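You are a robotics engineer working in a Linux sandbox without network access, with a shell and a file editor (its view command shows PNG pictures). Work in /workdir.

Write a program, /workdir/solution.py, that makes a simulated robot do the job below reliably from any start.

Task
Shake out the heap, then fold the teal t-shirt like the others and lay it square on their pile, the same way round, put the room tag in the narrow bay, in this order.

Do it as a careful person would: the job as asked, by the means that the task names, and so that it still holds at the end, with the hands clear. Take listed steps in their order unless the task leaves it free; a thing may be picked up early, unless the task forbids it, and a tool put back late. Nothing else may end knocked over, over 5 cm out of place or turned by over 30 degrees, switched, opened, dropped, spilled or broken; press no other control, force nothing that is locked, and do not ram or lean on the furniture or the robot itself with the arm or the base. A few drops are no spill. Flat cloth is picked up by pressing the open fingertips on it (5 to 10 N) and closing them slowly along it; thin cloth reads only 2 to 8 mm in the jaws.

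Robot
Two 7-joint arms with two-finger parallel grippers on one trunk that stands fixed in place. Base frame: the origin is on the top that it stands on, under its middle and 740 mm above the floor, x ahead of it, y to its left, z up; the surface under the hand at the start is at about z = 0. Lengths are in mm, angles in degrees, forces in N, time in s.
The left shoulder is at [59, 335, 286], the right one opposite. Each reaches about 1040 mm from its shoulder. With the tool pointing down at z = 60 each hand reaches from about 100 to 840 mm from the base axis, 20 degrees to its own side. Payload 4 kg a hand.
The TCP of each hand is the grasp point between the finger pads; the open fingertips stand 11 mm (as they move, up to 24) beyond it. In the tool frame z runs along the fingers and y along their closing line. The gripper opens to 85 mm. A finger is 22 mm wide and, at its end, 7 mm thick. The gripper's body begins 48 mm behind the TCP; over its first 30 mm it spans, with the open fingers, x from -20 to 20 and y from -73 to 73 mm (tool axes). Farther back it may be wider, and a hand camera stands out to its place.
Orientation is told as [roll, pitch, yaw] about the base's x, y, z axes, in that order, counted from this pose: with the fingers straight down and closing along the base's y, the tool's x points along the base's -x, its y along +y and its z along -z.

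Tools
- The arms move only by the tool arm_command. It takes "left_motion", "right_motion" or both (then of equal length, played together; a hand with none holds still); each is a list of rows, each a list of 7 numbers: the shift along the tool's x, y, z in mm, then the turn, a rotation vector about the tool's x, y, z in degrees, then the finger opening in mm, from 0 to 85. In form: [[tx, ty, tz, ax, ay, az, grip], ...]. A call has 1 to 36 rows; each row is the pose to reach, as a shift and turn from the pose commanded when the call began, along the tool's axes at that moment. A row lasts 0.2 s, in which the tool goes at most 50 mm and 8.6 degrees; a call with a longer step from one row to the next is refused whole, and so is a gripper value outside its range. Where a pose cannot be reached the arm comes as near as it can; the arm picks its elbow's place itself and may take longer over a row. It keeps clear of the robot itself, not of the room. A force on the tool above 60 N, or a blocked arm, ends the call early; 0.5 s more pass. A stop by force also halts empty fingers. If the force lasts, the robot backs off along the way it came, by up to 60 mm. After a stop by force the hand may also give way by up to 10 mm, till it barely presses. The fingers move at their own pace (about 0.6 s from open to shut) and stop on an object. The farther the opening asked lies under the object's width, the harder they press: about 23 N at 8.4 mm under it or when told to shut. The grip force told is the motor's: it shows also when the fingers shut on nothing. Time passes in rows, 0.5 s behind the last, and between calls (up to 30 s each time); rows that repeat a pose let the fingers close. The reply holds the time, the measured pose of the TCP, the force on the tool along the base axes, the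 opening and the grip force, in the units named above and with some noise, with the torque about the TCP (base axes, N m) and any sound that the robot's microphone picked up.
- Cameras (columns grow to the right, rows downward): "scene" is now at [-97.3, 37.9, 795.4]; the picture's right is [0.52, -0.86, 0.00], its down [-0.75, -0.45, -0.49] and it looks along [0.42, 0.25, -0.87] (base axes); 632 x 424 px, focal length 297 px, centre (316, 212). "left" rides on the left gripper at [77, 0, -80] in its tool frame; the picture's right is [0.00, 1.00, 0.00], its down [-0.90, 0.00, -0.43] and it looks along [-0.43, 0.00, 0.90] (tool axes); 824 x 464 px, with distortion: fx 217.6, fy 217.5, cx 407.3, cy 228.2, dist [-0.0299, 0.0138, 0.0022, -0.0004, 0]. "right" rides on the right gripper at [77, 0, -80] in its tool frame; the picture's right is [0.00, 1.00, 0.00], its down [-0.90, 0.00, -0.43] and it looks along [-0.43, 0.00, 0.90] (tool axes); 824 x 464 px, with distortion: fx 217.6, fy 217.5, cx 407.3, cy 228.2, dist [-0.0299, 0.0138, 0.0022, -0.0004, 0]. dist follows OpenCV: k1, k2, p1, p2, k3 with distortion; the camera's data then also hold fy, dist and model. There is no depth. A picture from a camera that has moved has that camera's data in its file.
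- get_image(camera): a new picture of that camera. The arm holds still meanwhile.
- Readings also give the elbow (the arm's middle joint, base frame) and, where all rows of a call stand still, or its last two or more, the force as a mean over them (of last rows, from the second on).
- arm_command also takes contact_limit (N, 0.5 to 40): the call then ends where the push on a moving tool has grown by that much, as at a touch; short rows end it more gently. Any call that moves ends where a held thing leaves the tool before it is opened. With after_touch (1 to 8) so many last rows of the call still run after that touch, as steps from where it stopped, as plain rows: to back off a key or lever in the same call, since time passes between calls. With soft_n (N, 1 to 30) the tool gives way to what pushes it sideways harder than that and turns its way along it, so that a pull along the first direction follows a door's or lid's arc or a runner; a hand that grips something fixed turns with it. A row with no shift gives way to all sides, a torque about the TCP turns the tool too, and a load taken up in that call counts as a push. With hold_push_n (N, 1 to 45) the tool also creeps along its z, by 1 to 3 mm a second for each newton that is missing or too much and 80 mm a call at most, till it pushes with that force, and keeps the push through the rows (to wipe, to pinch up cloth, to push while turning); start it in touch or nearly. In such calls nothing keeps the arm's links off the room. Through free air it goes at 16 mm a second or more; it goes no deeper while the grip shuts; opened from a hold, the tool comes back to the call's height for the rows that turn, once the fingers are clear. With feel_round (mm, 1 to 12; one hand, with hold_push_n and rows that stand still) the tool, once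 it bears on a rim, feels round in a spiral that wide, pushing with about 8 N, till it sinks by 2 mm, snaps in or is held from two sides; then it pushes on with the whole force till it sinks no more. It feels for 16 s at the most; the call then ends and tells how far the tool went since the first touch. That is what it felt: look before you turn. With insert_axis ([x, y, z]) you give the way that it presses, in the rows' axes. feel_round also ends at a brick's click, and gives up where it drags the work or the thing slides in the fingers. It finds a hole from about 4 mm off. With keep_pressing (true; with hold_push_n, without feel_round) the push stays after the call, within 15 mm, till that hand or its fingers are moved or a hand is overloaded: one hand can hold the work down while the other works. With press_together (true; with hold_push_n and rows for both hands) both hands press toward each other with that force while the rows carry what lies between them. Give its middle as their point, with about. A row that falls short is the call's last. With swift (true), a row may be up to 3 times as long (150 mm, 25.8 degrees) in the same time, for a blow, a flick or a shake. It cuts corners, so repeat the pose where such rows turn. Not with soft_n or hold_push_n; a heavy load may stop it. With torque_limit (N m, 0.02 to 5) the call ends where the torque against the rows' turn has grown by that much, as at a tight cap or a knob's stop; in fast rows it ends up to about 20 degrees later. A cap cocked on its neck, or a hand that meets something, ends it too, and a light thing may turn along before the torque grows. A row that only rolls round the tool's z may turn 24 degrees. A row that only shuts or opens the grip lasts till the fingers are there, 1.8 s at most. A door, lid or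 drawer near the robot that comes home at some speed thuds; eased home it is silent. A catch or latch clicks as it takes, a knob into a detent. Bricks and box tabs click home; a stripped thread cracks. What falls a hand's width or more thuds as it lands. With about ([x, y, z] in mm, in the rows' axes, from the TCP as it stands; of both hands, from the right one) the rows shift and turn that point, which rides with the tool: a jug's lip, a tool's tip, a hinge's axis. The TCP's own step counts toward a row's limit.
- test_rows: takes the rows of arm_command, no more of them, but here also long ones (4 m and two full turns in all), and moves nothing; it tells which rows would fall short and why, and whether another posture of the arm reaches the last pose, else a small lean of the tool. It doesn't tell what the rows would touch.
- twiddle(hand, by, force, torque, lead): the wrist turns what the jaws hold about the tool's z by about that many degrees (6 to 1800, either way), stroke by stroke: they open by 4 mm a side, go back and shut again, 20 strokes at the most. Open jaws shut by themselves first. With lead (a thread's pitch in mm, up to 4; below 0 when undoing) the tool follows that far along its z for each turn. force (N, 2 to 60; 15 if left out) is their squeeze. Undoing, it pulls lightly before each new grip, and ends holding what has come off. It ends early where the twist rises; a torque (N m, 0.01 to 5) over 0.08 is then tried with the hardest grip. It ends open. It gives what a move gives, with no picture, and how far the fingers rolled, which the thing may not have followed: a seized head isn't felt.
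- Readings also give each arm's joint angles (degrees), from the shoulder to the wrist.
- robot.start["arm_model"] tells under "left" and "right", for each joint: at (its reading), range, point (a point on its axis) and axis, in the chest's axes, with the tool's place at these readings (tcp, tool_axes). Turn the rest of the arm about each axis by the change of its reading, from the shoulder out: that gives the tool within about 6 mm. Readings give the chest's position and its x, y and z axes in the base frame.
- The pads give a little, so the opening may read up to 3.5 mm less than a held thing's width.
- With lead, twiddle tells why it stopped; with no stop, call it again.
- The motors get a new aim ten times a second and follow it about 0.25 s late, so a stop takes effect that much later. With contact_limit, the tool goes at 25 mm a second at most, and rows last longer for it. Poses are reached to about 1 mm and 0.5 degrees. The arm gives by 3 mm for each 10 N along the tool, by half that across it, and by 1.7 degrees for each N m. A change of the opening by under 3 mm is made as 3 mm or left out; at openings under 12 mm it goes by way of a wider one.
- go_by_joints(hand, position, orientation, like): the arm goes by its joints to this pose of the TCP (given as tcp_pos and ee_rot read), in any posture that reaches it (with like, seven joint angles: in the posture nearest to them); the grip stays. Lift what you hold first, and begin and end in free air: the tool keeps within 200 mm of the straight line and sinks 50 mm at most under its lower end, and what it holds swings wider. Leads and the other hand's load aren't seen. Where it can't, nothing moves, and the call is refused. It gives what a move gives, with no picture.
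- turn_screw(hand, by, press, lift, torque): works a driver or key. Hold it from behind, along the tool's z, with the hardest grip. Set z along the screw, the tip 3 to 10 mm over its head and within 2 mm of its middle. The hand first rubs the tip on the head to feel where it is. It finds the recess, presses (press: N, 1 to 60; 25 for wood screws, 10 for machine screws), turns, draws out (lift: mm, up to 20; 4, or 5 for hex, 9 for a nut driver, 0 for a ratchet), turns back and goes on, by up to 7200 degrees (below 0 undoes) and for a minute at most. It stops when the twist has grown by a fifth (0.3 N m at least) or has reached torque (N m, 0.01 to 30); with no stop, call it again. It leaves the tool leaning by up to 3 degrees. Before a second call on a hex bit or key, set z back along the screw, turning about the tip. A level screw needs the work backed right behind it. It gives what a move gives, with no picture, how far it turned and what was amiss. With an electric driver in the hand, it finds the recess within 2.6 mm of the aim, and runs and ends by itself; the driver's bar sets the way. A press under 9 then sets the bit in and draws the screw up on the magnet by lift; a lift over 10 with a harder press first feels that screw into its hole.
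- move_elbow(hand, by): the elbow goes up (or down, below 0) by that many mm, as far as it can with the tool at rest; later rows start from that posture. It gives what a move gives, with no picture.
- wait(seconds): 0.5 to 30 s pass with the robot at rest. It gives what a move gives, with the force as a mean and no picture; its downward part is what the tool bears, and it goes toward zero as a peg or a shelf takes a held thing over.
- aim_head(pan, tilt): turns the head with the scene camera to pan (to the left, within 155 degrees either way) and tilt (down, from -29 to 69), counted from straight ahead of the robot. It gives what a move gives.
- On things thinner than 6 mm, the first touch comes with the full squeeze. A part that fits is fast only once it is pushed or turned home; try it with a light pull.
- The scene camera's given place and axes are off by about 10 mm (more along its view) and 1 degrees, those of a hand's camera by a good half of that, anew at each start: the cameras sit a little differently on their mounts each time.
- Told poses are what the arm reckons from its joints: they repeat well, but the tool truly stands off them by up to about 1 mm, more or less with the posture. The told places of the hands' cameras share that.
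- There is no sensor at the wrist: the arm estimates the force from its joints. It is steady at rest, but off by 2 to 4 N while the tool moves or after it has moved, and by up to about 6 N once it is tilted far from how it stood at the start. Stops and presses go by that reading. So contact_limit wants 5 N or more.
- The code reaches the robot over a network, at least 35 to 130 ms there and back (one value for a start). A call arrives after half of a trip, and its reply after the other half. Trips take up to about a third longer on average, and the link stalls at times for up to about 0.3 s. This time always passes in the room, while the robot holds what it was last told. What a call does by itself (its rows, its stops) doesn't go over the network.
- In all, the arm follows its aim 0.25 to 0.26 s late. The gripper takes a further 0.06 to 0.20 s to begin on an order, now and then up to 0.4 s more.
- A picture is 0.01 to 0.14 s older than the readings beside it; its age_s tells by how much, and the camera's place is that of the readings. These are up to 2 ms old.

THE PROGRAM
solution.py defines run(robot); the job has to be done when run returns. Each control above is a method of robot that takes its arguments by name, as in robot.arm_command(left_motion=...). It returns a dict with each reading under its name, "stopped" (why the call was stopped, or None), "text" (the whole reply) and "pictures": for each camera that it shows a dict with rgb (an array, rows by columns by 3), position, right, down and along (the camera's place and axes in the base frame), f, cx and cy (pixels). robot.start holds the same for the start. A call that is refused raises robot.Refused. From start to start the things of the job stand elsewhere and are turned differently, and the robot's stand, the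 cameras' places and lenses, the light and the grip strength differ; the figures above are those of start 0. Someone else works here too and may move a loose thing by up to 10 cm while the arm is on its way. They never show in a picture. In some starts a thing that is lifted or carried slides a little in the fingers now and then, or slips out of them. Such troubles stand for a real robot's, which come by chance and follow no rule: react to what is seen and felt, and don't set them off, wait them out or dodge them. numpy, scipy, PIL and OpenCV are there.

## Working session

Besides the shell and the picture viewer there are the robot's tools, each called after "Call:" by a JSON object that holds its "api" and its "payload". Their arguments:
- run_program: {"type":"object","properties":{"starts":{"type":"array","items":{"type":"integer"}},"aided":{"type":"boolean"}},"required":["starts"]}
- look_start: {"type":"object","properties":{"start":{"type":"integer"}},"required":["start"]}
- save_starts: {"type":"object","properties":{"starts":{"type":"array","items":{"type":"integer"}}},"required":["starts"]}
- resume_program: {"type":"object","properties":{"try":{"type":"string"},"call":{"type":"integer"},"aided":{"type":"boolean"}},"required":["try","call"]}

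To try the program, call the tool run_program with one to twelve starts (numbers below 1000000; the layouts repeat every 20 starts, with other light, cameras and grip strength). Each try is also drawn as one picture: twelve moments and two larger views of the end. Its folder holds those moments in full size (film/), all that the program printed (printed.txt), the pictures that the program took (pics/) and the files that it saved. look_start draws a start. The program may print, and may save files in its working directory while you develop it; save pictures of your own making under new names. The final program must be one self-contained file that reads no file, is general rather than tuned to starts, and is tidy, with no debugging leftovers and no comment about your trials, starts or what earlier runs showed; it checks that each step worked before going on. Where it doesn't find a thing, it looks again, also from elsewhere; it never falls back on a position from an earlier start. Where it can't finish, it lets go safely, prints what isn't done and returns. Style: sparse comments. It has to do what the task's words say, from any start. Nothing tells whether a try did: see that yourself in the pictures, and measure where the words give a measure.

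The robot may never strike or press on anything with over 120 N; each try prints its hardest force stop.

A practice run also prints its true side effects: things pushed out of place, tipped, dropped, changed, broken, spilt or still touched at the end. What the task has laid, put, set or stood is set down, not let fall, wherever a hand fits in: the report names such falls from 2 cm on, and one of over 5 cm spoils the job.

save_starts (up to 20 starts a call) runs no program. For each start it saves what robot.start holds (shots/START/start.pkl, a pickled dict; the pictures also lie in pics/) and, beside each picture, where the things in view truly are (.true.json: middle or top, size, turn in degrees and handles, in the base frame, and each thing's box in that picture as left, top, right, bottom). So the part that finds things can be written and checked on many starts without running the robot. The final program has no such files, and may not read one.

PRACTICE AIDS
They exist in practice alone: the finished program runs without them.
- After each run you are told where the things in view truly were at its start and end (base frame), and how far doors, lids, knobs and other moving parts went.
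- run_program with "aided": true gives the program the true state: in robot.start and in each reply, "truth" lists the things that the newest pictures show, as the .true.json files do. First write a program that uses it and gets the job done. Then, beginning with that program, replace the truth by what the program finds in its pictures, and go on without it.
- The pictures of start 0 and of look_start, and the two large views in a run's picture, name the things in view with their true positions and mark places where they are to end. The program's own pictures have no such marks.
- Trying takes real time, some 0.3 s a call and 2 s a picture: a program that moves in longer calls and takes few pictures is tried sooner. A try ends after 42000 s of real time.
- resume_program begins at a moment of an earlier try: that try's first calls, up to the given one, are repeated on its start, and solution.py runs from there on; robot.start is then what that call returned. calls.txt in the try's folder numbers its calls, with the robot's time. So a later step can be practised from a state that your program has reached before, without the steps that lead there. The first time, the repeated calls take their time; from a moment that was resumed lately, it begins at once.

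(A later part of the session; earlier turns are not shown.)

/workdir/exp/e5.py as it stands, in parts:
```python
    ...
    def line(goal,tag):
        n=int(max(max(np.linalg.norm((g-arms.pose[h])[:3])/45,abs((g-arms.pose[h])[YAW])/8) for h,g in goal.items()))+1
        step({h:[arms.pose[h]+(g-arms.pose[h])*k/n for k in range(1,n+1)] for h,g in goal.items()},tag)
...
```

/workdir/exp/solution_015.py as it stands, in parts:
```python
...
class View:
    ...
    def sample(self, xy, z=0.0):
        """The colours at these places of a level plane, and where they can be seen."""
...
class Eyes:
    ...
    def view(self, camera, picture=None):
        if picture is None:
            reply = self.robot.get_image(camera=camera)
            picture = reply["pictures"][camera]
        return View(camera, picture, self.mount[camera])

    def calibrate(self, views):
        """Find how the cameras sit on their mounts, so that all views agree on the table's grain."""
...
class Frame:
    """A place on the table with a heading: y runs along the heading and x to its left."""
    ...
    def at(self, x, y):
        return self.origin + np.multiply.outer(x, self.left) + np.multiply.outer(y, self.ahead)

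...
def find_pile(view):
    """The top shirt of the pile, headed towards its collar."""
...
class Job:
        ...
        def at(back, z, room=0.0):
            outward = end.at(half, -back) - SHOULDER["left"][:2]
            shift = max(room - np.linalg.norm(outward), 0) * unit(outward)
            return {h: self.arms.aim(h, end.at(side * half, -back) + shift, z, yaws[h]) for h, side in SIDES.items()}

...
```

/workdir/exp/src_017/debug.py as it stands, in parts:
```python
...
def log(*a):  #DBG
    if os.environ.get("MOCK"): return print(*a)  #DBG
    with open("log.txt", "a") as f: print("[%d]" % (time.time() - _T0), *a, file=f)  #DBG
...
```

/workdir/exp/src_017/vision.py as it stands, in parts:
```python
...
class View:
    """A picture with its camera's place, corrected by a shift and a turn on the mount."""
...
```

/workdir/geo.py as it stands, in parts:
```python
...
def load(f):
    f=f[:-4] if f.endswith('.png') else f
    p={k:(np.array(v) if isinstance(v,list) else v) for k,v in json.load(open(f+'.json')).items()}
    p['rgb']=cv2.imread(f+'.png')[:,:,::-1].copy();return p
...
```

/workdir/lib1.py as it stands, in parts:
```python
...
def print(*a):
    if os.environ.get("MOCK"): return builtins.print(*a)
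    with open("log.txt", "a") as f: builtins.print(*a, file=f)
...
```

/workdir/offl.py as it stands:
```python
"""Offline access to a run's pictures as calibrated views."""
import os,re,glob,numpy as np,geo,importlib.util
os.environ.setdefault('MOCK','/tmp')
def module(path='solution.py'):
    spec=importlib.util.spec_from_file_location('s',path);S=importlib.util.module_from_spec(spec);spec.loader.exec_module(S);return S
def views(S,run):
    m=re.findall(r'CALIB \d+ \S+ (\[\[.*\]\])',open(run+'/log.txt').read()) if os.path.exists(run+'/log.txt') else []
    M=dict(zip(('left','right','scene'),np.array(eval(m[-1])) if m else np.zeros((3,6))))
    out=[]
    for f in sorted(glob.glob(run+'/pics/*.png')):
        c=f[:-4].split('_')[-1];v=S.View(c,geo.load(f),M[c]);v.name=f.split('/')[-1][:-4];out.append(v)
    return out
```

View /workdir/view/a.png

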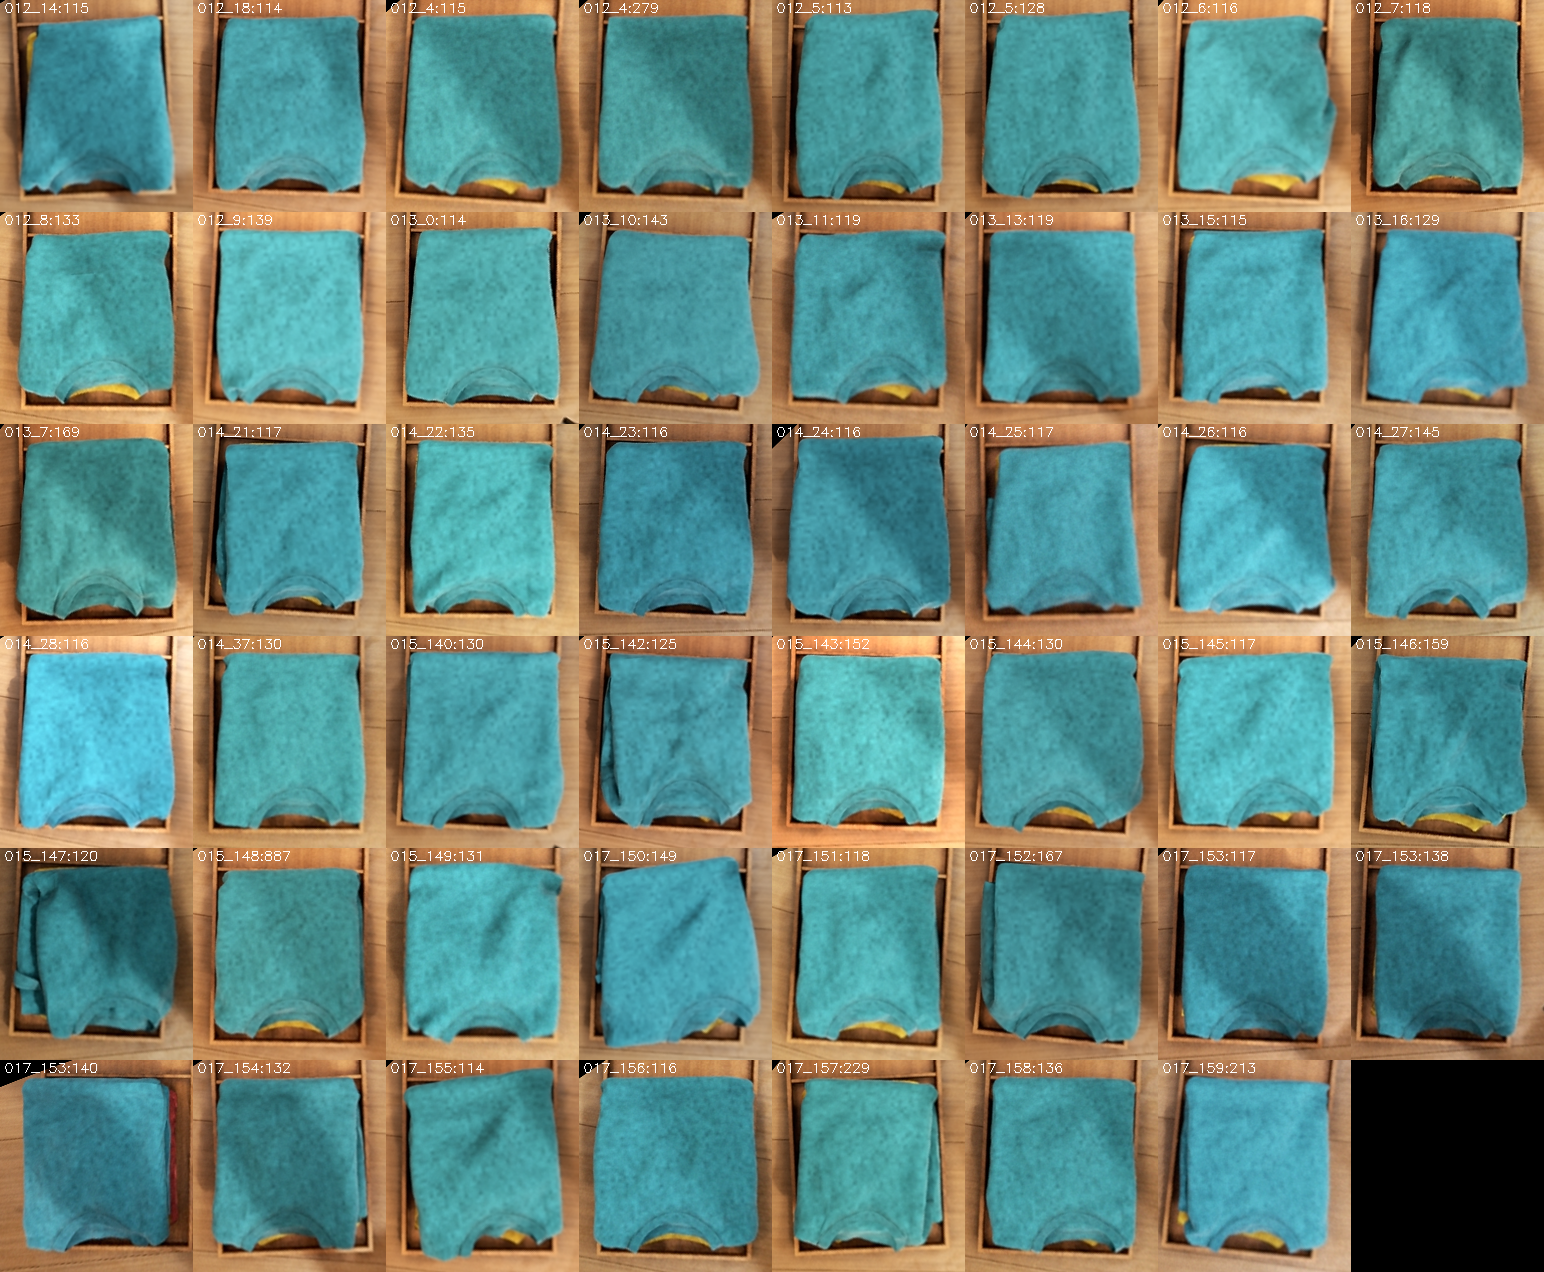

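```bash
cd /workdir && cat > /tmp/t153.py <<'E'
import sys,glob,os,numpy as np,cv2
sys.path.insert(0,'/workdir')
import offl,geo
S=offl.module('exp/solution_015.py')
d=sys.argv[1]
num=lambda f:int(os.path.basename(f).split('_')[0]);cam=lambda f:f[:-4].split('_')[-1]
fs=sorted(glob.glob(d+'/pics/*.png'),key=lambda f:(num(f),f))
eyes=S.Eyes(None);vs=eyes.calibrate([eyes.view(cam(f),geo.load(f)) for f in fs[:9]])
last=None
for f in fs:
    v=eyes.view(cam(f),geo.load(f))
    p=S.find_pile(v)
    if p is not None:
        print(os.path.basename(f),p.origin.round(),round(p.angle,1),round(p.length),round(p.width))
E
python /tmp/t153.py runs/017_start153 2>&1 | tail -70; sed -n 30,97p runs/017_start153/log.txt | cut -c1-200
```

```text
000_scene.png [588. 260.] 128.1 217 182
100_left.png [590. 263.] 129.3 218 181
[1855] MOVE 5  t=78.2 miss 2 l [403, 214, 68, -225, 0, 0] w 36.0 F [1.1, 0.3, -1.6] q[4,28,-19,119,16,35,10] r [591, 26, 66, -45, 0, 0] w 36.3 F [-0.5, 0.3, -2.3] q[31,56,-6,56,5,68,98] 
[1855] LAID hem back up None
[1863] MOVE 6 {'swift': True} t=80.9 miss 1 l [285, 81, 346, -135, -8, 9] w 85.1 F [0.5, 0.0, -1.9] q[75,14,36,83,-6,98,-84] r [408, -107, 346, -135, 0, 0] w 50.2 F [-0.5, 0.8, -1.6] q[78,21,68,81,-20
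[1867] FIT [ 206. -164.] 224 1248
[1867] COLLAR 1.27 1 gap 3 hem 5 shoulder 6 6
[1867] SEAM [1.32 1.47] True None
[1873] MOVE 5 {'swift': True} t=83.5 miss 1 l [141, -53, 88, -225, 0, 0] w 36.0 F [1.5, -0.6, -0.5] q[85,27,9,113,-6,40,-27] r [323, -235, 89, -224, 0, 0] w 36.0 F [0.0, -0.9, -0.3] q[76,35,81,134,-48
[1879] ELBOW right 66 85.8 [51.7, 18.2, 39.7, 133.5, -20.9, 33.9, -40.2]
[1891] MOVE 3  t=87.0 miss 1 l [142, -54, 4, -225, 0, 0] w 36.0 F [1.2, 0.3, 2.0] q[83,37,7,117,-9,26,-25] r [322, -234, 4, -225, 0, 0] w 36.0 F [-1.4, 1.2, 0.1] q[35,32,20,138,-41,15,-23] 
[1951] MOVE 8 {'hold_push_n': 7} t=89.2 miss 3 l [152, -43, 2, -225, 0, 0] w 3.3 F [-2.5, -2.5, 7.0] q[79,37,5,119,-9,25,-22] r [337, -221, 3, -225, 0, 0] w 2.3 F [-1.2, -0.4, 7.7] q[37,33,21,135,-41,
[2080] MOVE 19 {'swift': True} t=94.6 miss 4 l [69, -107, 383, -225, 2, 2] w 3.3 F [-0.8, 0.8, 0.2] q[94,19,6,65,0,98,-43] r [252, -289, 384, -225, -27, -5] w 2.3 F [-0.5, 1.2, -0.4] q[47,5,40,91,-1,1
[2179] MOVE 17  t=98.7 miss 3 l [372, 193, 7, -225, 0, 0] w 3.3 F [-0.7, 0.7, 1.7] q[29,34,7,127,-11,20,33] r [551, 11, 5, -225, 0, 0] w 2.3 F [-0.5, 1.7, 2.4] q[48,57,27,72,-27,57,-62] 
[2237] MOVE 5  t=101.0 miss 3 l [384, 206, 69, -225, 0, 0] w 36.3 F [1.0, 1.0, -1.8] q[28,25,10,123,-8,33,32] r [563, 23, 65, -225, 0, 0] w 36.3 F [-0.9, -0.3, -0.1] q[48,54,28,65,-25,66,-65] 
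[2237] LAID shoulders back up True
[2249] MOVE 7 {'swift': True} t=104.5 miss 1 l [284, 81, 345, -135, -8, 9] w 85.1 F [1.2, 0.1, -0.8] q[99,23,77,84,-18,102,-67] r [408, -106, 346, -135, 0, 0] w 50.5 F [-2.3, 1.9, -1.6] q[4,18,-42,78,
[2254] ELBOW left 27 106.3 [82.9, 14.9, 47.3, 83.3, -8.6, 98.3, -80.8]
[2260] FIT [496. 142.] 44 1140
[2260] COLLAR 1.46 -5 gap 18 hem 2 shoulder 20 7
[2260] SEAM [0.4  0.57] True True
[2260] OPEN sides [ 160. -160.] angle 43.1 39 y -410.0 17.0 hem -408.0 x -197.0 208.0 area 136457
[2260] SIDE -1 [143, 186, 190, 197, 159, 159, 160, 161, 162, 111]
[2270] MOVE 5 {'swift': True} t=109.4 miss 2 l [521, -96, 88, -136, 0, 0] w 38.0 F [0.9, 0.3, -0.3] q[58,56,37,60,-31,73,-69] r [317, -248, 88, -137, 0, 0] w 37.3 F [-1.6, 0.9, -0.4] q[-16,20,-41,134,
[2291] MOVE 3  t=110.7 miss 1 l [520, -98, 4, -137, 0, 0] w 38.0 F [-1.2, 1.0, 0.9] q[58,62,34,63,-33,64,-67] r [315, -249, 4, -137, 0, 0] w 37.3 F [-0.9, 1.0, -1.8] q[3,33,-18,139,44,14,-19] 
[2376] MOVE 8 {'hold_push_n': 7} t=112.9 miss 3 l [508, -87, 3, -137, 0, 0] w 3.6 F [3.0, 0.3, 4.9] q[58,60,33,69,-34,60,-65] r [304, -235, 3, -137, 0, -1] w 2.6 F [-1.7, -0.5, 6.9] q[11,32,-14,140,44
[2491] MOVE 8  t=115.2 miss 4 l [386, 21, 7, -137, 0, 0] w 3.6 F [1.4, 0.1, 2.8] q[64,44,32,106,-35,40,-54] r [227, -155, 9, -137, -3, -3] w 2.6 F [1.0, -0.7, 0.7] q[32,32,-20,139,36,18,-41] 
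[2552] MOVE 5  t=116.9 miss 2 l [372, 32, 68, -137, 0, 0] w 36.3 F [2.2, 0.2, -1.1] q[68,36,36,108,-30,45,-58] r [216, -141, 71, -137, -3, -3] w 36.0 F [0.6, 2.4, -0.8] q[23,22,-34,135,22,33,-32] 
[2560] MOVE 5 {'swift': True} t=119.6 miss 1 l [303, 102, 345, -135, -9, 8] w 85.1 F [0.1, -0.3, -0.9] q[78,14,47,84,-8,98,-77] r [426, -85, 345, -135, 0, 0] w 50.2 F [-0.6, 1.9, -0.8] q[14,20,-30,73,
[2565] SIDE -1 [79, 76, 76, 79, 81, 83, 82, 80, 79, 72]
[2565] SIDE 1 [145, 183, 200, 201, 156, 156, 158, 159, 160, 155]
[2572] MOVE 5 {'swift': True} t=121.9 miss 2 l [271, 185, 90, -137, -5, -4] w 38.0 F [-0.1, -0.3, 0.7] q[60,18,41,135,-27,38,-40] r [123, -11, 92, -137, -14, -13] w 38.0 F [-1.4, 0.7, 0.5] q[48,35,-32
[2594] MOVE 3  t=123.3 miss 1 l [271, 186, 5, -137, -5, -4] w 38.0 F [1.8, -0.2, 1.7] q[43,32,21,140,-53,21,-16] r [124, -10, 8, -137, -14, -13] w 38.0 F [0.1, -1.1, -0.1] q[50,46,-29,111,14,45,-43] 
[2670] MOVE 8 {'hold_push_n': 7} t=125.5 miss 3 l [284, 172, 4, -137, -5, -4] w 3.6 F [-1.5, 3.5, 9.0] q[46,33,23,137,-51,23,-20] r [136, -22, 6, -137, -14, -12] w 2.3 F [-0.5, 2.3, 7.2] q[48,45,-28,1
[2736] MOVE 8  t=127.7 miss 3 l [393, 29, 11, -137, -5, -4] w 3.3 F [0.8, 1.5, 2.1] q[58,44,32,105,-40,45,-46] r [208, -100, 11, -137, -14, -13] w 2.3 F [0.3, -0.1, 0.3] q[34,42,-27,119,18,43,-30] 
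[2790] MOVE 5  t=129.4 miss 0 l [404, 15, 72, -137, -5, -4] w 35.6 F [3.4, 1.9, 1.1] q[61,40,35,99,-34,54,-52] r [220, -113, 74, -137, -14, -12] w 36.3 F [-0.8, 0.4, -1.7] q[28,33,-30,117,14,53,-24] 
[2795] MOVE 5 {'swift': True} t=131.1 miss 2 l [303, 103, 346, -135, -8, 8] w 85.1 F [0.7, -0.6, 1.1] q[77,14,45,84,-8,98,-77] r [425, -83, 344, -135, 0, 0] w 49.5 F [-1.2, 0.5, -2.1] q[13,21,-32,73,1
[2800] SIDE 1 [85, 89, 93, 94, 95, 95, 94, 92, 91, 87]
[2800] STRIP [340.  -6.] 43.4 433 176
[2807] MOVE 6 {'swift': True} t=134.0 miss 3 l [430, 183, 89, -227, 2, -2] w 41.9 F [1.8, -1.0, -0.3] q[8,27,-17,114,11,38,15] r [531, 71, 91, -227, -3, 4] w 43.6 F [0.5, 1.8, -1.1] q[56,56,42,63,-40,
[2812] ELBOW right 29 135.7 [45.5, 52.0, 17.5, 62.0, -19.9, 69.1, -73.7]
[2828] MOVE 3  t=136.9 miss 1 l [431, 181, 5, -227, 2, -2] w 41.9 F [1.2, -0.6, 1.4] q[12,38,-12,118,15,23,12] r [529, 70, 6, -227, -3, 4] w 43.6 F [0.1, 1.3, 1.0] q[45,58,16,66,-22,59,-72] 
[2918] MOVE 8 {'hold_push_n': 7} t=139.1 miss 4 l [419, 167, 3, -226, 3, -3] w 3.6 F [3.3, 3.2, 6.9] q[15,37,-11,120,15,20,9] r [516, 57, 6, -226, -3, 4] w 4.3 F [3.0, -0.8, 8.1] q[45,56,15,72,-22,56,
[3056] MOVE 16  t=142.9 miss 4 l [138, -96, 16, -227, 2, -3] w 3.6 F [1.0, 0.3, 2.5] q[72,38,-13,112,21,29,-54] r [244, -198, 18, -227, -9, 1] w 4.0 F [-0.4, 0.3, 1.5] q[36,29,10,140,-26,22,-48] 
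[3104] MOVE 5  t=144.6 miss 1 l [125, -107, 77, -227, 3, -3] w 36.3 F [0.6, -0.9, -0.5] q[72,32,-16,107,17,40,-52] r [230, -211, 80, -227, -9, 1] w 36.0 F [-1.1, 1.4, -1.3] q[42,15,18,139,-16,35,-57] 
[3110] MOVE 7 {'swift': True} t=146.8 miss 2 l [205, 16, 261, -135, -3, 7] w 85.1 F [-2.0, 0.4, -1.2] q[66,13,1,96,0,79,-110] r [327, -169, 260, -135, -12, -8] w 49.5 F [-0.3, -0.9, -1.3] q[-4,20,-48,
[3114] PACKAGE [ 242. -101.] 43.6 221 177 x -93.0 91.0 full 0.91 creased 0.0
[3121] MOVE 6 {'swift': True} t=150.7 miss 2 r [330, -559, 289, -90, -6, 5] w 49.5 F [-1.5, -0.8, -0.5] q[-89,36,-85,89,31,94,93] 
[3128] ELBOW right 68 153.2 [-66.9, 16.5, -35.1, 89.9, 8.3, 84.7, 120.6]
[3133] MOVE 6 {'swift': True} t=155.8 miss 2 l [563, 264, 269, -187, 0, 0] w 85.1 F [-0.2, 1.3, 0.2] q[-21,38,-56,70,31,86,-23] 
[3138] ELBOW left 38 157.9 [-4.0, 29.7, -19.5, 71.3, 9.3, 80.7, -7.2]
[3139] ENDS [0.0135 0.0052]
[3139] PILE [590. 263.] 129.4 218 181
[3149] MOVE 8 {'swift': True} t=161.7 miss 2 l [265, 25, 96, -47, -4, -10] w 44.6 F [1.6, 1.7, -0.2] q[99,43,80,125,-62,65,-118] r [364, -86, 99, -46, -9, -4] w 43.6 F [-0.6, 0.0, 0.3] q[8,40,-45,101,
[3155] ELBOW left 90 164.2 [70.0, 22.3, 29.6, 124.1, -35.9, 37.4, -147.1]
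[3159] ELBOW right 34 166.1 [26.8, 32.7, -14.5, 101.8, 6.2, 56.6, 90.3]
[3191] MOVE 3  t=168.1 miss 1 l [266, 23, 13, -47, -4, -11] w 44.6 F [0.3, 1.7, 0.5] q[58,34,14,128,-53,22,-129] r [365, -85, 12, -46, -10, -4] w 43.6 F [0.2, 0.7, 0.7] q[28,42,-13,105,9,44,88] 
[3276] MOVE 8 {'hold_push_n': 7} t=170.2 miss 6 l [249, 6, 7, -46, -4, -11] w 7.6 F [3.2, 1.0, 3.9] q[60,35,13,128,-56,21,-131] r [349, -100, 8, -47, -9, -4] w 7.9 F [1.1, 1.6, 7.3] q[28,41,-13,110,9,
[3498] MOVE 23  t=175.9 miss 6 l [562, 413, 275, -141, -11, 4] w 6.9 F [-1.2, -1.0, 0.7] q[7,38,28,57,-10,97,-23] r [442, 322, 273, -141, 2, 20] w 7.6 F [-0.2, 2.7, -0.1] q[56,54,0,27,-10,81,-16] 
[3503] PILE AGAIN [-1. -0.] 0.0 0.62
[3679] MOVE 13  t=179.6 miss 2 l [704, 240, 60, -140, -10, 5] w 6.9 F [0.0, 1.3, 2.2] q[13,72,23,23,-18,97,-44] r [589, 148, 62, -141, -4, 10] w 7.6 F [-0.2, 0.0, 0.8] q[37,66,-1,36,-10,75,4] 
[3750] MOVE 5  t=181.2 miss 1 l [716, 225, 124, -141, -5, 1] w 39.9 F [0.1, -0.4, -0.9] q[13,65,21,27,-19,95,-43] r [601, 132, 124, -141, -2, 12] w 39.6 F [-1.4, 0.1, -2.7] q[35,61,-2,36,-10,78,5] 
[3754] MOVE 2  t=182.5 miss 2 l [717, 225, 200, -141, -2, -1] w 39.9 F [0.9, 1.3, -0.6] q[12,59,21,25,-19,98,-43] r [602, 133, 201, -141, -1, 12] w 39.6 F [0.3, 0.3, -0.6] q[35,59,-2,26,-9,89,3] 
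[3767] MOVE 9 {'swift': True} t=186.9 miss 2 r [329, -559, 290, -90, -6, 5] w 39.6 F [-0.9, -0.4, -1.7] q[-36,13,7,91,-1,84,132] 
[3774] MOVE 4 {'swift': True} t=189.4 miss 1 l [565, 265, 280, -187, 0, 0] w 39.9 F [1.4, 1.2, -0.3] q[0,29,-13,70,6,82,-5] 
[3777] PACKAGE [587. 258.] 310.8 226 187 x -95.0 96.0 full 0.94 creased 0.0
[3777] FINAL beyond (left right collar fold) [ 7. -3. -2.  1.] box [ 5. -3.] 1.5
[3782] MOVE 2 {'swift': True} t=191.4 miss 1 r [330, -561, 290, -90, -6, 5] w 39.6 F [-0.1, 1.7, -1.3] q[-35,13,7,91,-1,84,132] 
[3787] MOVE 3 {'swift': True} t=192.8 miss 1 l [647, 169, 269, -195, 0, 0] w 39.9 F [1.0, 2.1, -0.3] q[11,45,-13,42,10,94,-4] 
[3790] BAY [682. 144.] 128.1 0.107
```

```bash
cd /workdir && python - <<'E'
import json,glob
f=sorted(glob.glob('shots/13/pics/*scene*.true.json'))[0]
d=json.load(open(f))
th=d['things'] if isinstance(d,dict) and 'things' in d else d
print(type(th))
print(str(th)[:2500])
E
cat runs/017_start153/printed.txt | head; head -12 runs/017_start153/calls.txt | cut -c1-200
```

```text
<class 'list'>
[{'name': 'teal t-shirt', 'centre': [459.0, 553.0, 32.0], 'corners': [[577.0, 505.0, 8.0], [560.0, 593.0, 2.0], [338.0, 572.0, 4.0], [352.0, 517.0, 4.0]], 'top_z': 111.0, 'own_corners': [[407.0, 493.0, 1.0], [452.0, 551.0, 1.0], [564.0, 519.0, 1.0], [366.0, 568.0, 1.0]], 'lies_open': 0.21, 'neck': [534.0, 597.0, 5.0], 'box': [172, 152, 226, 205]}, {'name': 'room tag', 'centre': [161.0, -336.0, 9.0], 'size': [75.0, 32.0, 17.0], 'yaw': 43.0, 'tilt': 0, 'foot_top_z': [0.0, 17.0], 'box': [435, 286, 463, 313]}, {'name': 'narrow bay', 'top': [675.0, 133.0, 6.0], 'size': [212.0, 54.0], 'yaw': 36.0}, {'name': 'folded yellow t-shirt', 'centre': [587.0, 258.0, 37.0], 'size': [189.0, 229.0, 21.0], 'yaw': 37.0, 'tilt': 0, 'foot_top_z': [27.0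, 48.0], 'box': [251, 135, 316, 183]}, {'name': 'red tape gun', 'centre': [303.0, 650.0, 29.0], 'size': [307.0, 125.0, 58.0], 'yaw': 45.0, 'tilt': 0, 'foot_top_z': [0.0, 58.0], 'handles': [[249.0, 571.0, 29.0]], 'box': [144, 167, 178, 238]}, {'name': 'folded red t-shirt', 'centre': [587.0, 267.0, 16.0], 'size': [189.0, 229.0, 21.0], 'yaw': 35.0, 'tilt': 0, 'foot_top_z': [4.0, 28.0], 'box': [252, 162, 316, 187]}, {'name': 'washing tray', 'centre': [601.0, 235.0, 9.0], 'size': [226.0, 320.0, 18.0], 'yaw': 36.0, 'tilt': 0, 'foot_top_z': [0.0, 18.0], 'box': [241, 132, 340, 198]}]
1 2.0 s arm_command
2 2.1 s get_image
3 2.2 s get_image
4 4.3 s arm_command
5 4.4 s get_image
6 4.5 s get_image
7 6.5 s arm_command
8 6.6 s get_image
9 6.7 s get_image
10 15.3 s arm_command
11 17.6 s arm_command
12 17.7 s get_image
```

View /workdir/runs/017_start153/film.png

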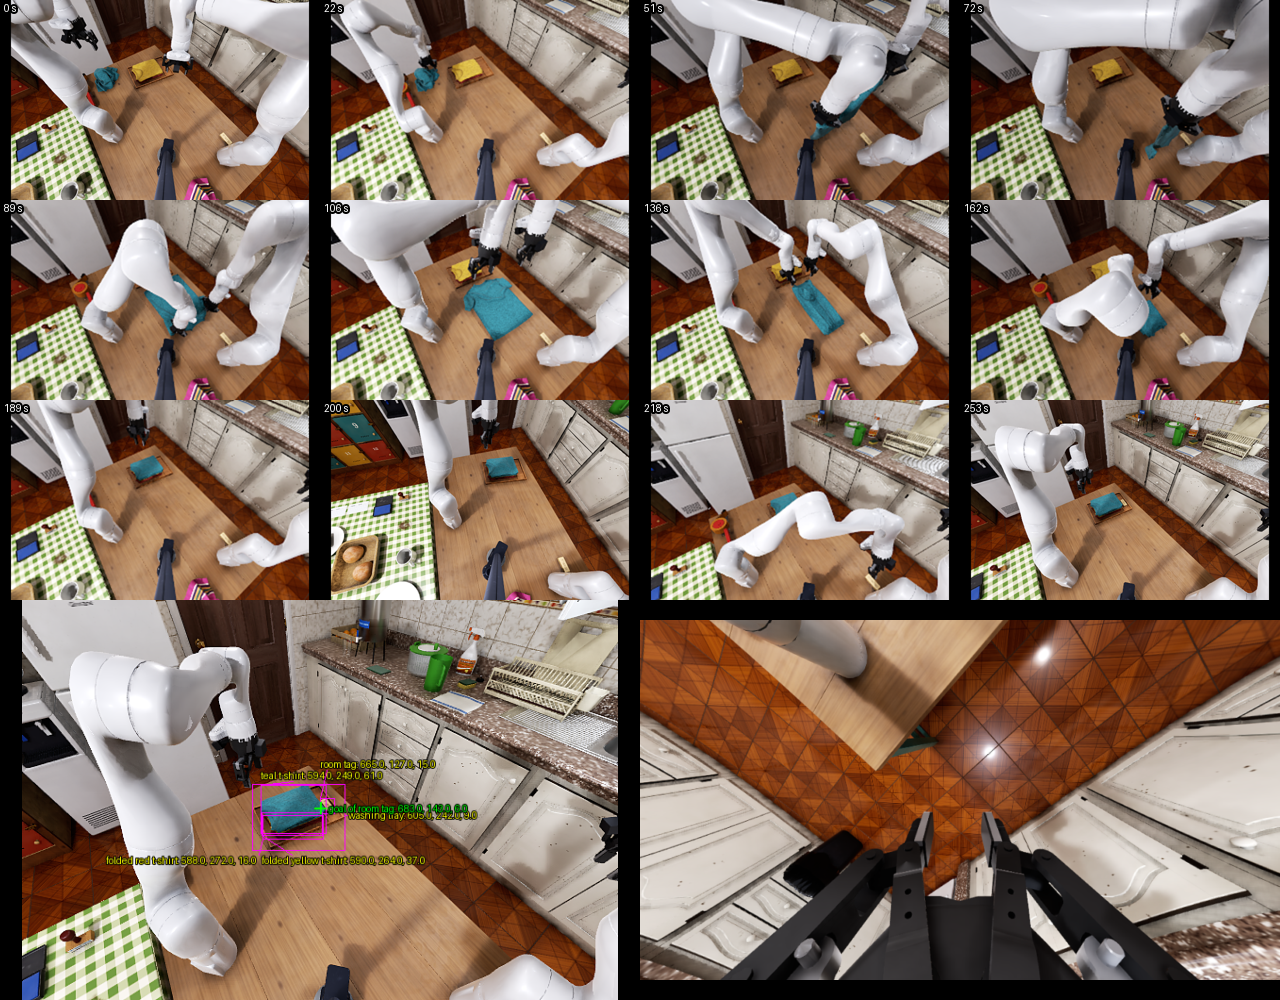

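```bash
cd /workdir && cat > /tmp/t153.py <<'E'
import sys,glob,os,numpy as np,cv2
sys.path.insert(0,'/workdir')
import offl,geo
S=offl.module('exp/solution_015.py')
d=sys.argv[1]
num=lambda f:int(os.path.basename(f).split('_')[0]);cam=lambda f:f[:-4].split('_')[-1]
fs=sorted(glob.glob(d+'/pics/*.png'),key=lambda f:(num(f),f))
eyes=S.Eyes(None);vs=eyes.calibrate([eyes.view(cam(f),geo.load(f)) for f in fs[:9]])
T=S.Frame((601,235),126,320,226)
ims=[]
for f in fs:
    v=eyes.view(cam(f),geo.load(f))
    g=np.meshgrid(np.arange(150,-150,-1.5),np.arange(200,-200,-1.5))
    im,seen=v.sample(T.at(*g),18)
    if seen.mean()<0.5: continue
    im=np.ascontiguousarray(im[:,:,::-1]);cv2.rectangle(im,(int((150-113)/1.5),int(40/1.5)),(int((150+113)/1.5),int(360/1.5)),(0,0,255),1)
    cv2.putText(im,os.path.basename(f),(4,12),0,0.45,(255,255,255),1);ims.append(im)
c=8
while len(ims)%c: ims.append(ims[0]*0)
cv2.imwrite('view/a.png',np.vstack([np.hstack(ims[i:i+c]) for i in range(0,len(ims),c)]))
E
python /tmp/t153.py runs/017_start153
```

```text
(no output)
```

View /workdir/view/a.png

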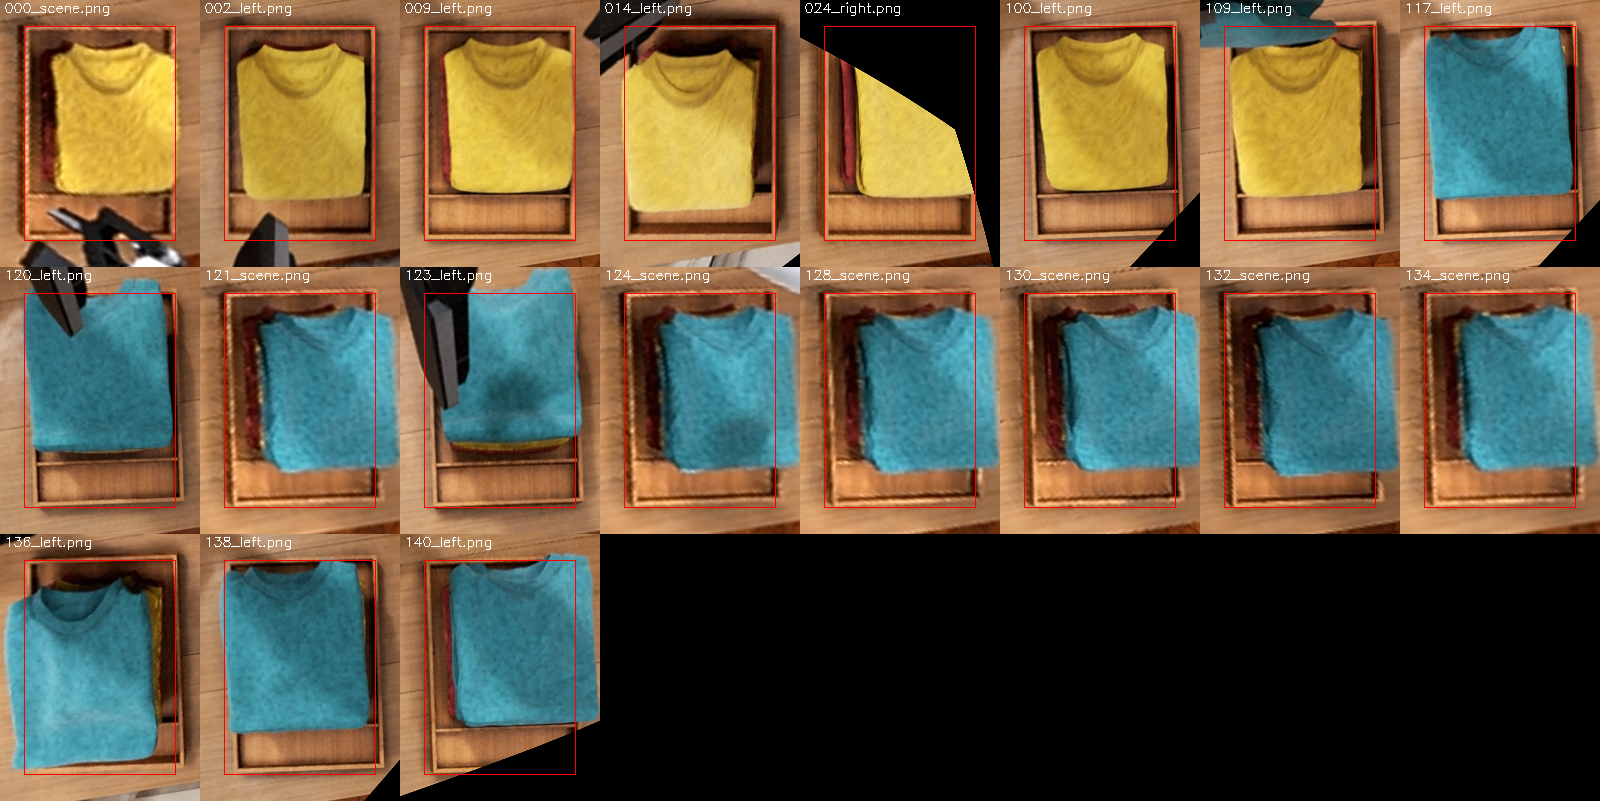

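```bash
cd /workdir && cat > /tmp/strips.py <<'E'
import sys,glob,os,re,numpy as np,cv2
sys.path.insert(0,'/workdir')
import offl,geo,pk2
S=pk2.S
num=lambda f:int(os.path.basename(f).split('_')[0]);cam=lambda f:f[:-4].split('_')[-1]
ims=[]
for d in sys.argv[1:]:
    _,mount,pile,out=pk2.D[d]
    tab=[o for o in out if o[0]=='table'][0]
    n=num(tab[1][0])
    fs=sorted(glob.glob(d+'/pics/*.png'),key=lambda f:(num(f),f))
    pairs=[(fs[i-1],f) for i,f in enumerate(fs) if cam(f)=='right' and cam(fs[i-1])=='left' and num(fs[i-1])==num(f)-1 and 9<num(f)<=n+1]
    L=open(d+'/log.txt').read().split('\n');j=[i for i,l in enumerate(L) if 'PACKAGE' in l][0];i=[i for i,l in enumerate(L[:j]) if 'STRIP' in l][0]
    m=re.search(r'STRIP \[\s*(\S+)\s+(\S+)\] (\S+) (\S+) (\S+)',L[i]);st=S.Frame((float(m[1]),float(m[2])),float(m[3]))
    row=[]
    for a,b in pairs[-5:]:
        v=S.View('left',geo.load(a),mount['left']);w=S.View('right',geo.load(b),mount['right'])
        g=np.meshgrid(np.arange(230,-230,-1.5),np.arange(250,-250,-1.5))
        i1,s1=v.sample(st.at(*g),7);i2,s2=w.sample(st.at(*g),7)
        im=np.where((s2&(g[0]<-100)|~s1)[...,None],i2,i1)
        im=np.ascontiguousarray(np.clip(im[:,:,::-1]*1.2,0,255).astype(np.uint8));cv2.putText(im,d[5:]+':%d'%num(a),(4,12),0,0.45,(255,255,255),1)
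        cv2.line(im,(153,0),(153,8),(0,0,255),1);cv2.line(im,(153,325),(153,333),(0,0,255),1)
        row.append(im)
    ims.append(np.hstack(row))
cv2.imwrite('view/a.png',np.vstack(ims))
E
python /tmp/strips.py runs/017_start150 runs/017_start155 runs/017_start157 runs/017_start158; grep -E "OPEN|SIDE|STRIP|PACK" runs/017_start150/log.txt runs/017_start155/log.txt runs/017_start158/log.txt| cut -c1-180
```

```text
runs/017_start150/log.txt:[3069] OPEN sides [ 158. -158.] angle 44.5 40 y -418.0 18.0 hem -409.0 x -218.0 186.0 area 136315
runs/017_start150/log.txt:[3069] SIDE -1 [145, 192, 216, 212, 157, 158, 157, 157, 156, 156]
runs/017_start150/log.txt:[3272] SIDE -1 [64, 67, 71, 73, 76, 80, 82, 83, 85, 82]
runs/017_start150/log.txt:[3272] SIDE 1 [143, 175, 181, 185, 155, 155, 157, 158, 159, 80]
runs/017_start150/log.txt:[3513] SIDE 1 [82, 83, 85, 91, 94, 94, 92, 89, 86, 76]
runs/017_start150/log.txt:[3513] STRIP [335. 132.] 45.3 431 172
runs/017_start150/log.txt:[3697] STRIP [333. 130.] 45.6 425 174
runs/017_start150/log.txt:[3975] PACKAGE [237.  31.] 42.7 243 175 x -91.0 94.0 full 0.85 creased 488.25
runs/017_start150/log.txt:[4427] PACKAGE [586. 394.] 318.3 248 199 x -110.0 103.0 full 0.89 creased 42.75
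runs/017_start155/log.txt:[2102] OPEN sides [ 154. -154.] angle 47.5 47 y -417.0 14.0 hem -412.0 x -227.0 199.0 area 134799
runs/017_start155/log.txt:[2102] SIDE -1 [139, 186, 226, 205, 152, 154, 154, 154, 150, 142]
runs/017_start155/log.txt:[2382] SIDE -1 [76, 85, 92, 96, 98, 96, 91, 83, 78, 69]
runs/017_start155/log.txt:[2382] SIDE 1 [145, 179, 190, 195, 148, 151, 153, 155, 155, 88]
runs/017_start155/log.txt:[2666] SIDE 1 [69, 75, 79, 80, 80, 81, 80, 76, 67, 54]
runs/017_start155/log.txt:[2666] STRIP [351. 109.] 47.6 429 175
runs/017_start155/log.txt:[3007] PACKAGE [255.   5.] 44.4 232 165 x -91.0 98.0 full 0.87 creased 45.0
runs/017_start155/log.txt:[3645] PACKAGE [596. 381.] 321.1 249 191 x -104.0 102.0 full 0.86 creased 0.0
runs/017_start158/log.txt:[1845] OPEN sides [ 156. -157.] angle 41.8 37 y -425.0 17.0 hem -408.0 x -209.0 164.0 area 128938
runs/017_start158/log.txt:[2705] OPEN sides [ 155. -155.] angle 46.1 45 y -422.0 13.0 hem -408.0 x -221.0 201.0 area 134079
runs/017_start158/log.txt:[2705] SIDE -1 [141, 183, 213, 207, 154, 156, 155, 154, 154, 150]
runs/017_start158/log.txt:[2968] SIDE -1 [62, 70, 72, 74, 79, 81, 82, 80, 77, 70]
runs/017_start158/log.txt:[2968] SIDE 1 [146, 173, 197, 181, 148, 151, 155, 159, 152, 38]
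runs/017_start158/log.txt:[3171] SIDE 1 [79, 85, 94, 100, 101, 99, 98, 96, 93, 72]
runs/017_start158/log.txt:[3171] STRIP [358.  80.] 46.3 436 177
runs/017_start158/log.txt:[3319] STRIP [356.  78.] 46.3 433 177
runs/017_start158/log.txt:[3634] PACKAGE [265. -20.] 46.7 227 178 x -92.0 92.0 full 0.90 creased 0.0
runs/017_start158/log.txt:[4215] PACKAGE [638. 364.] 324.7 226 189 x -97.0 98.0 full 0.95 creased 0.0
```

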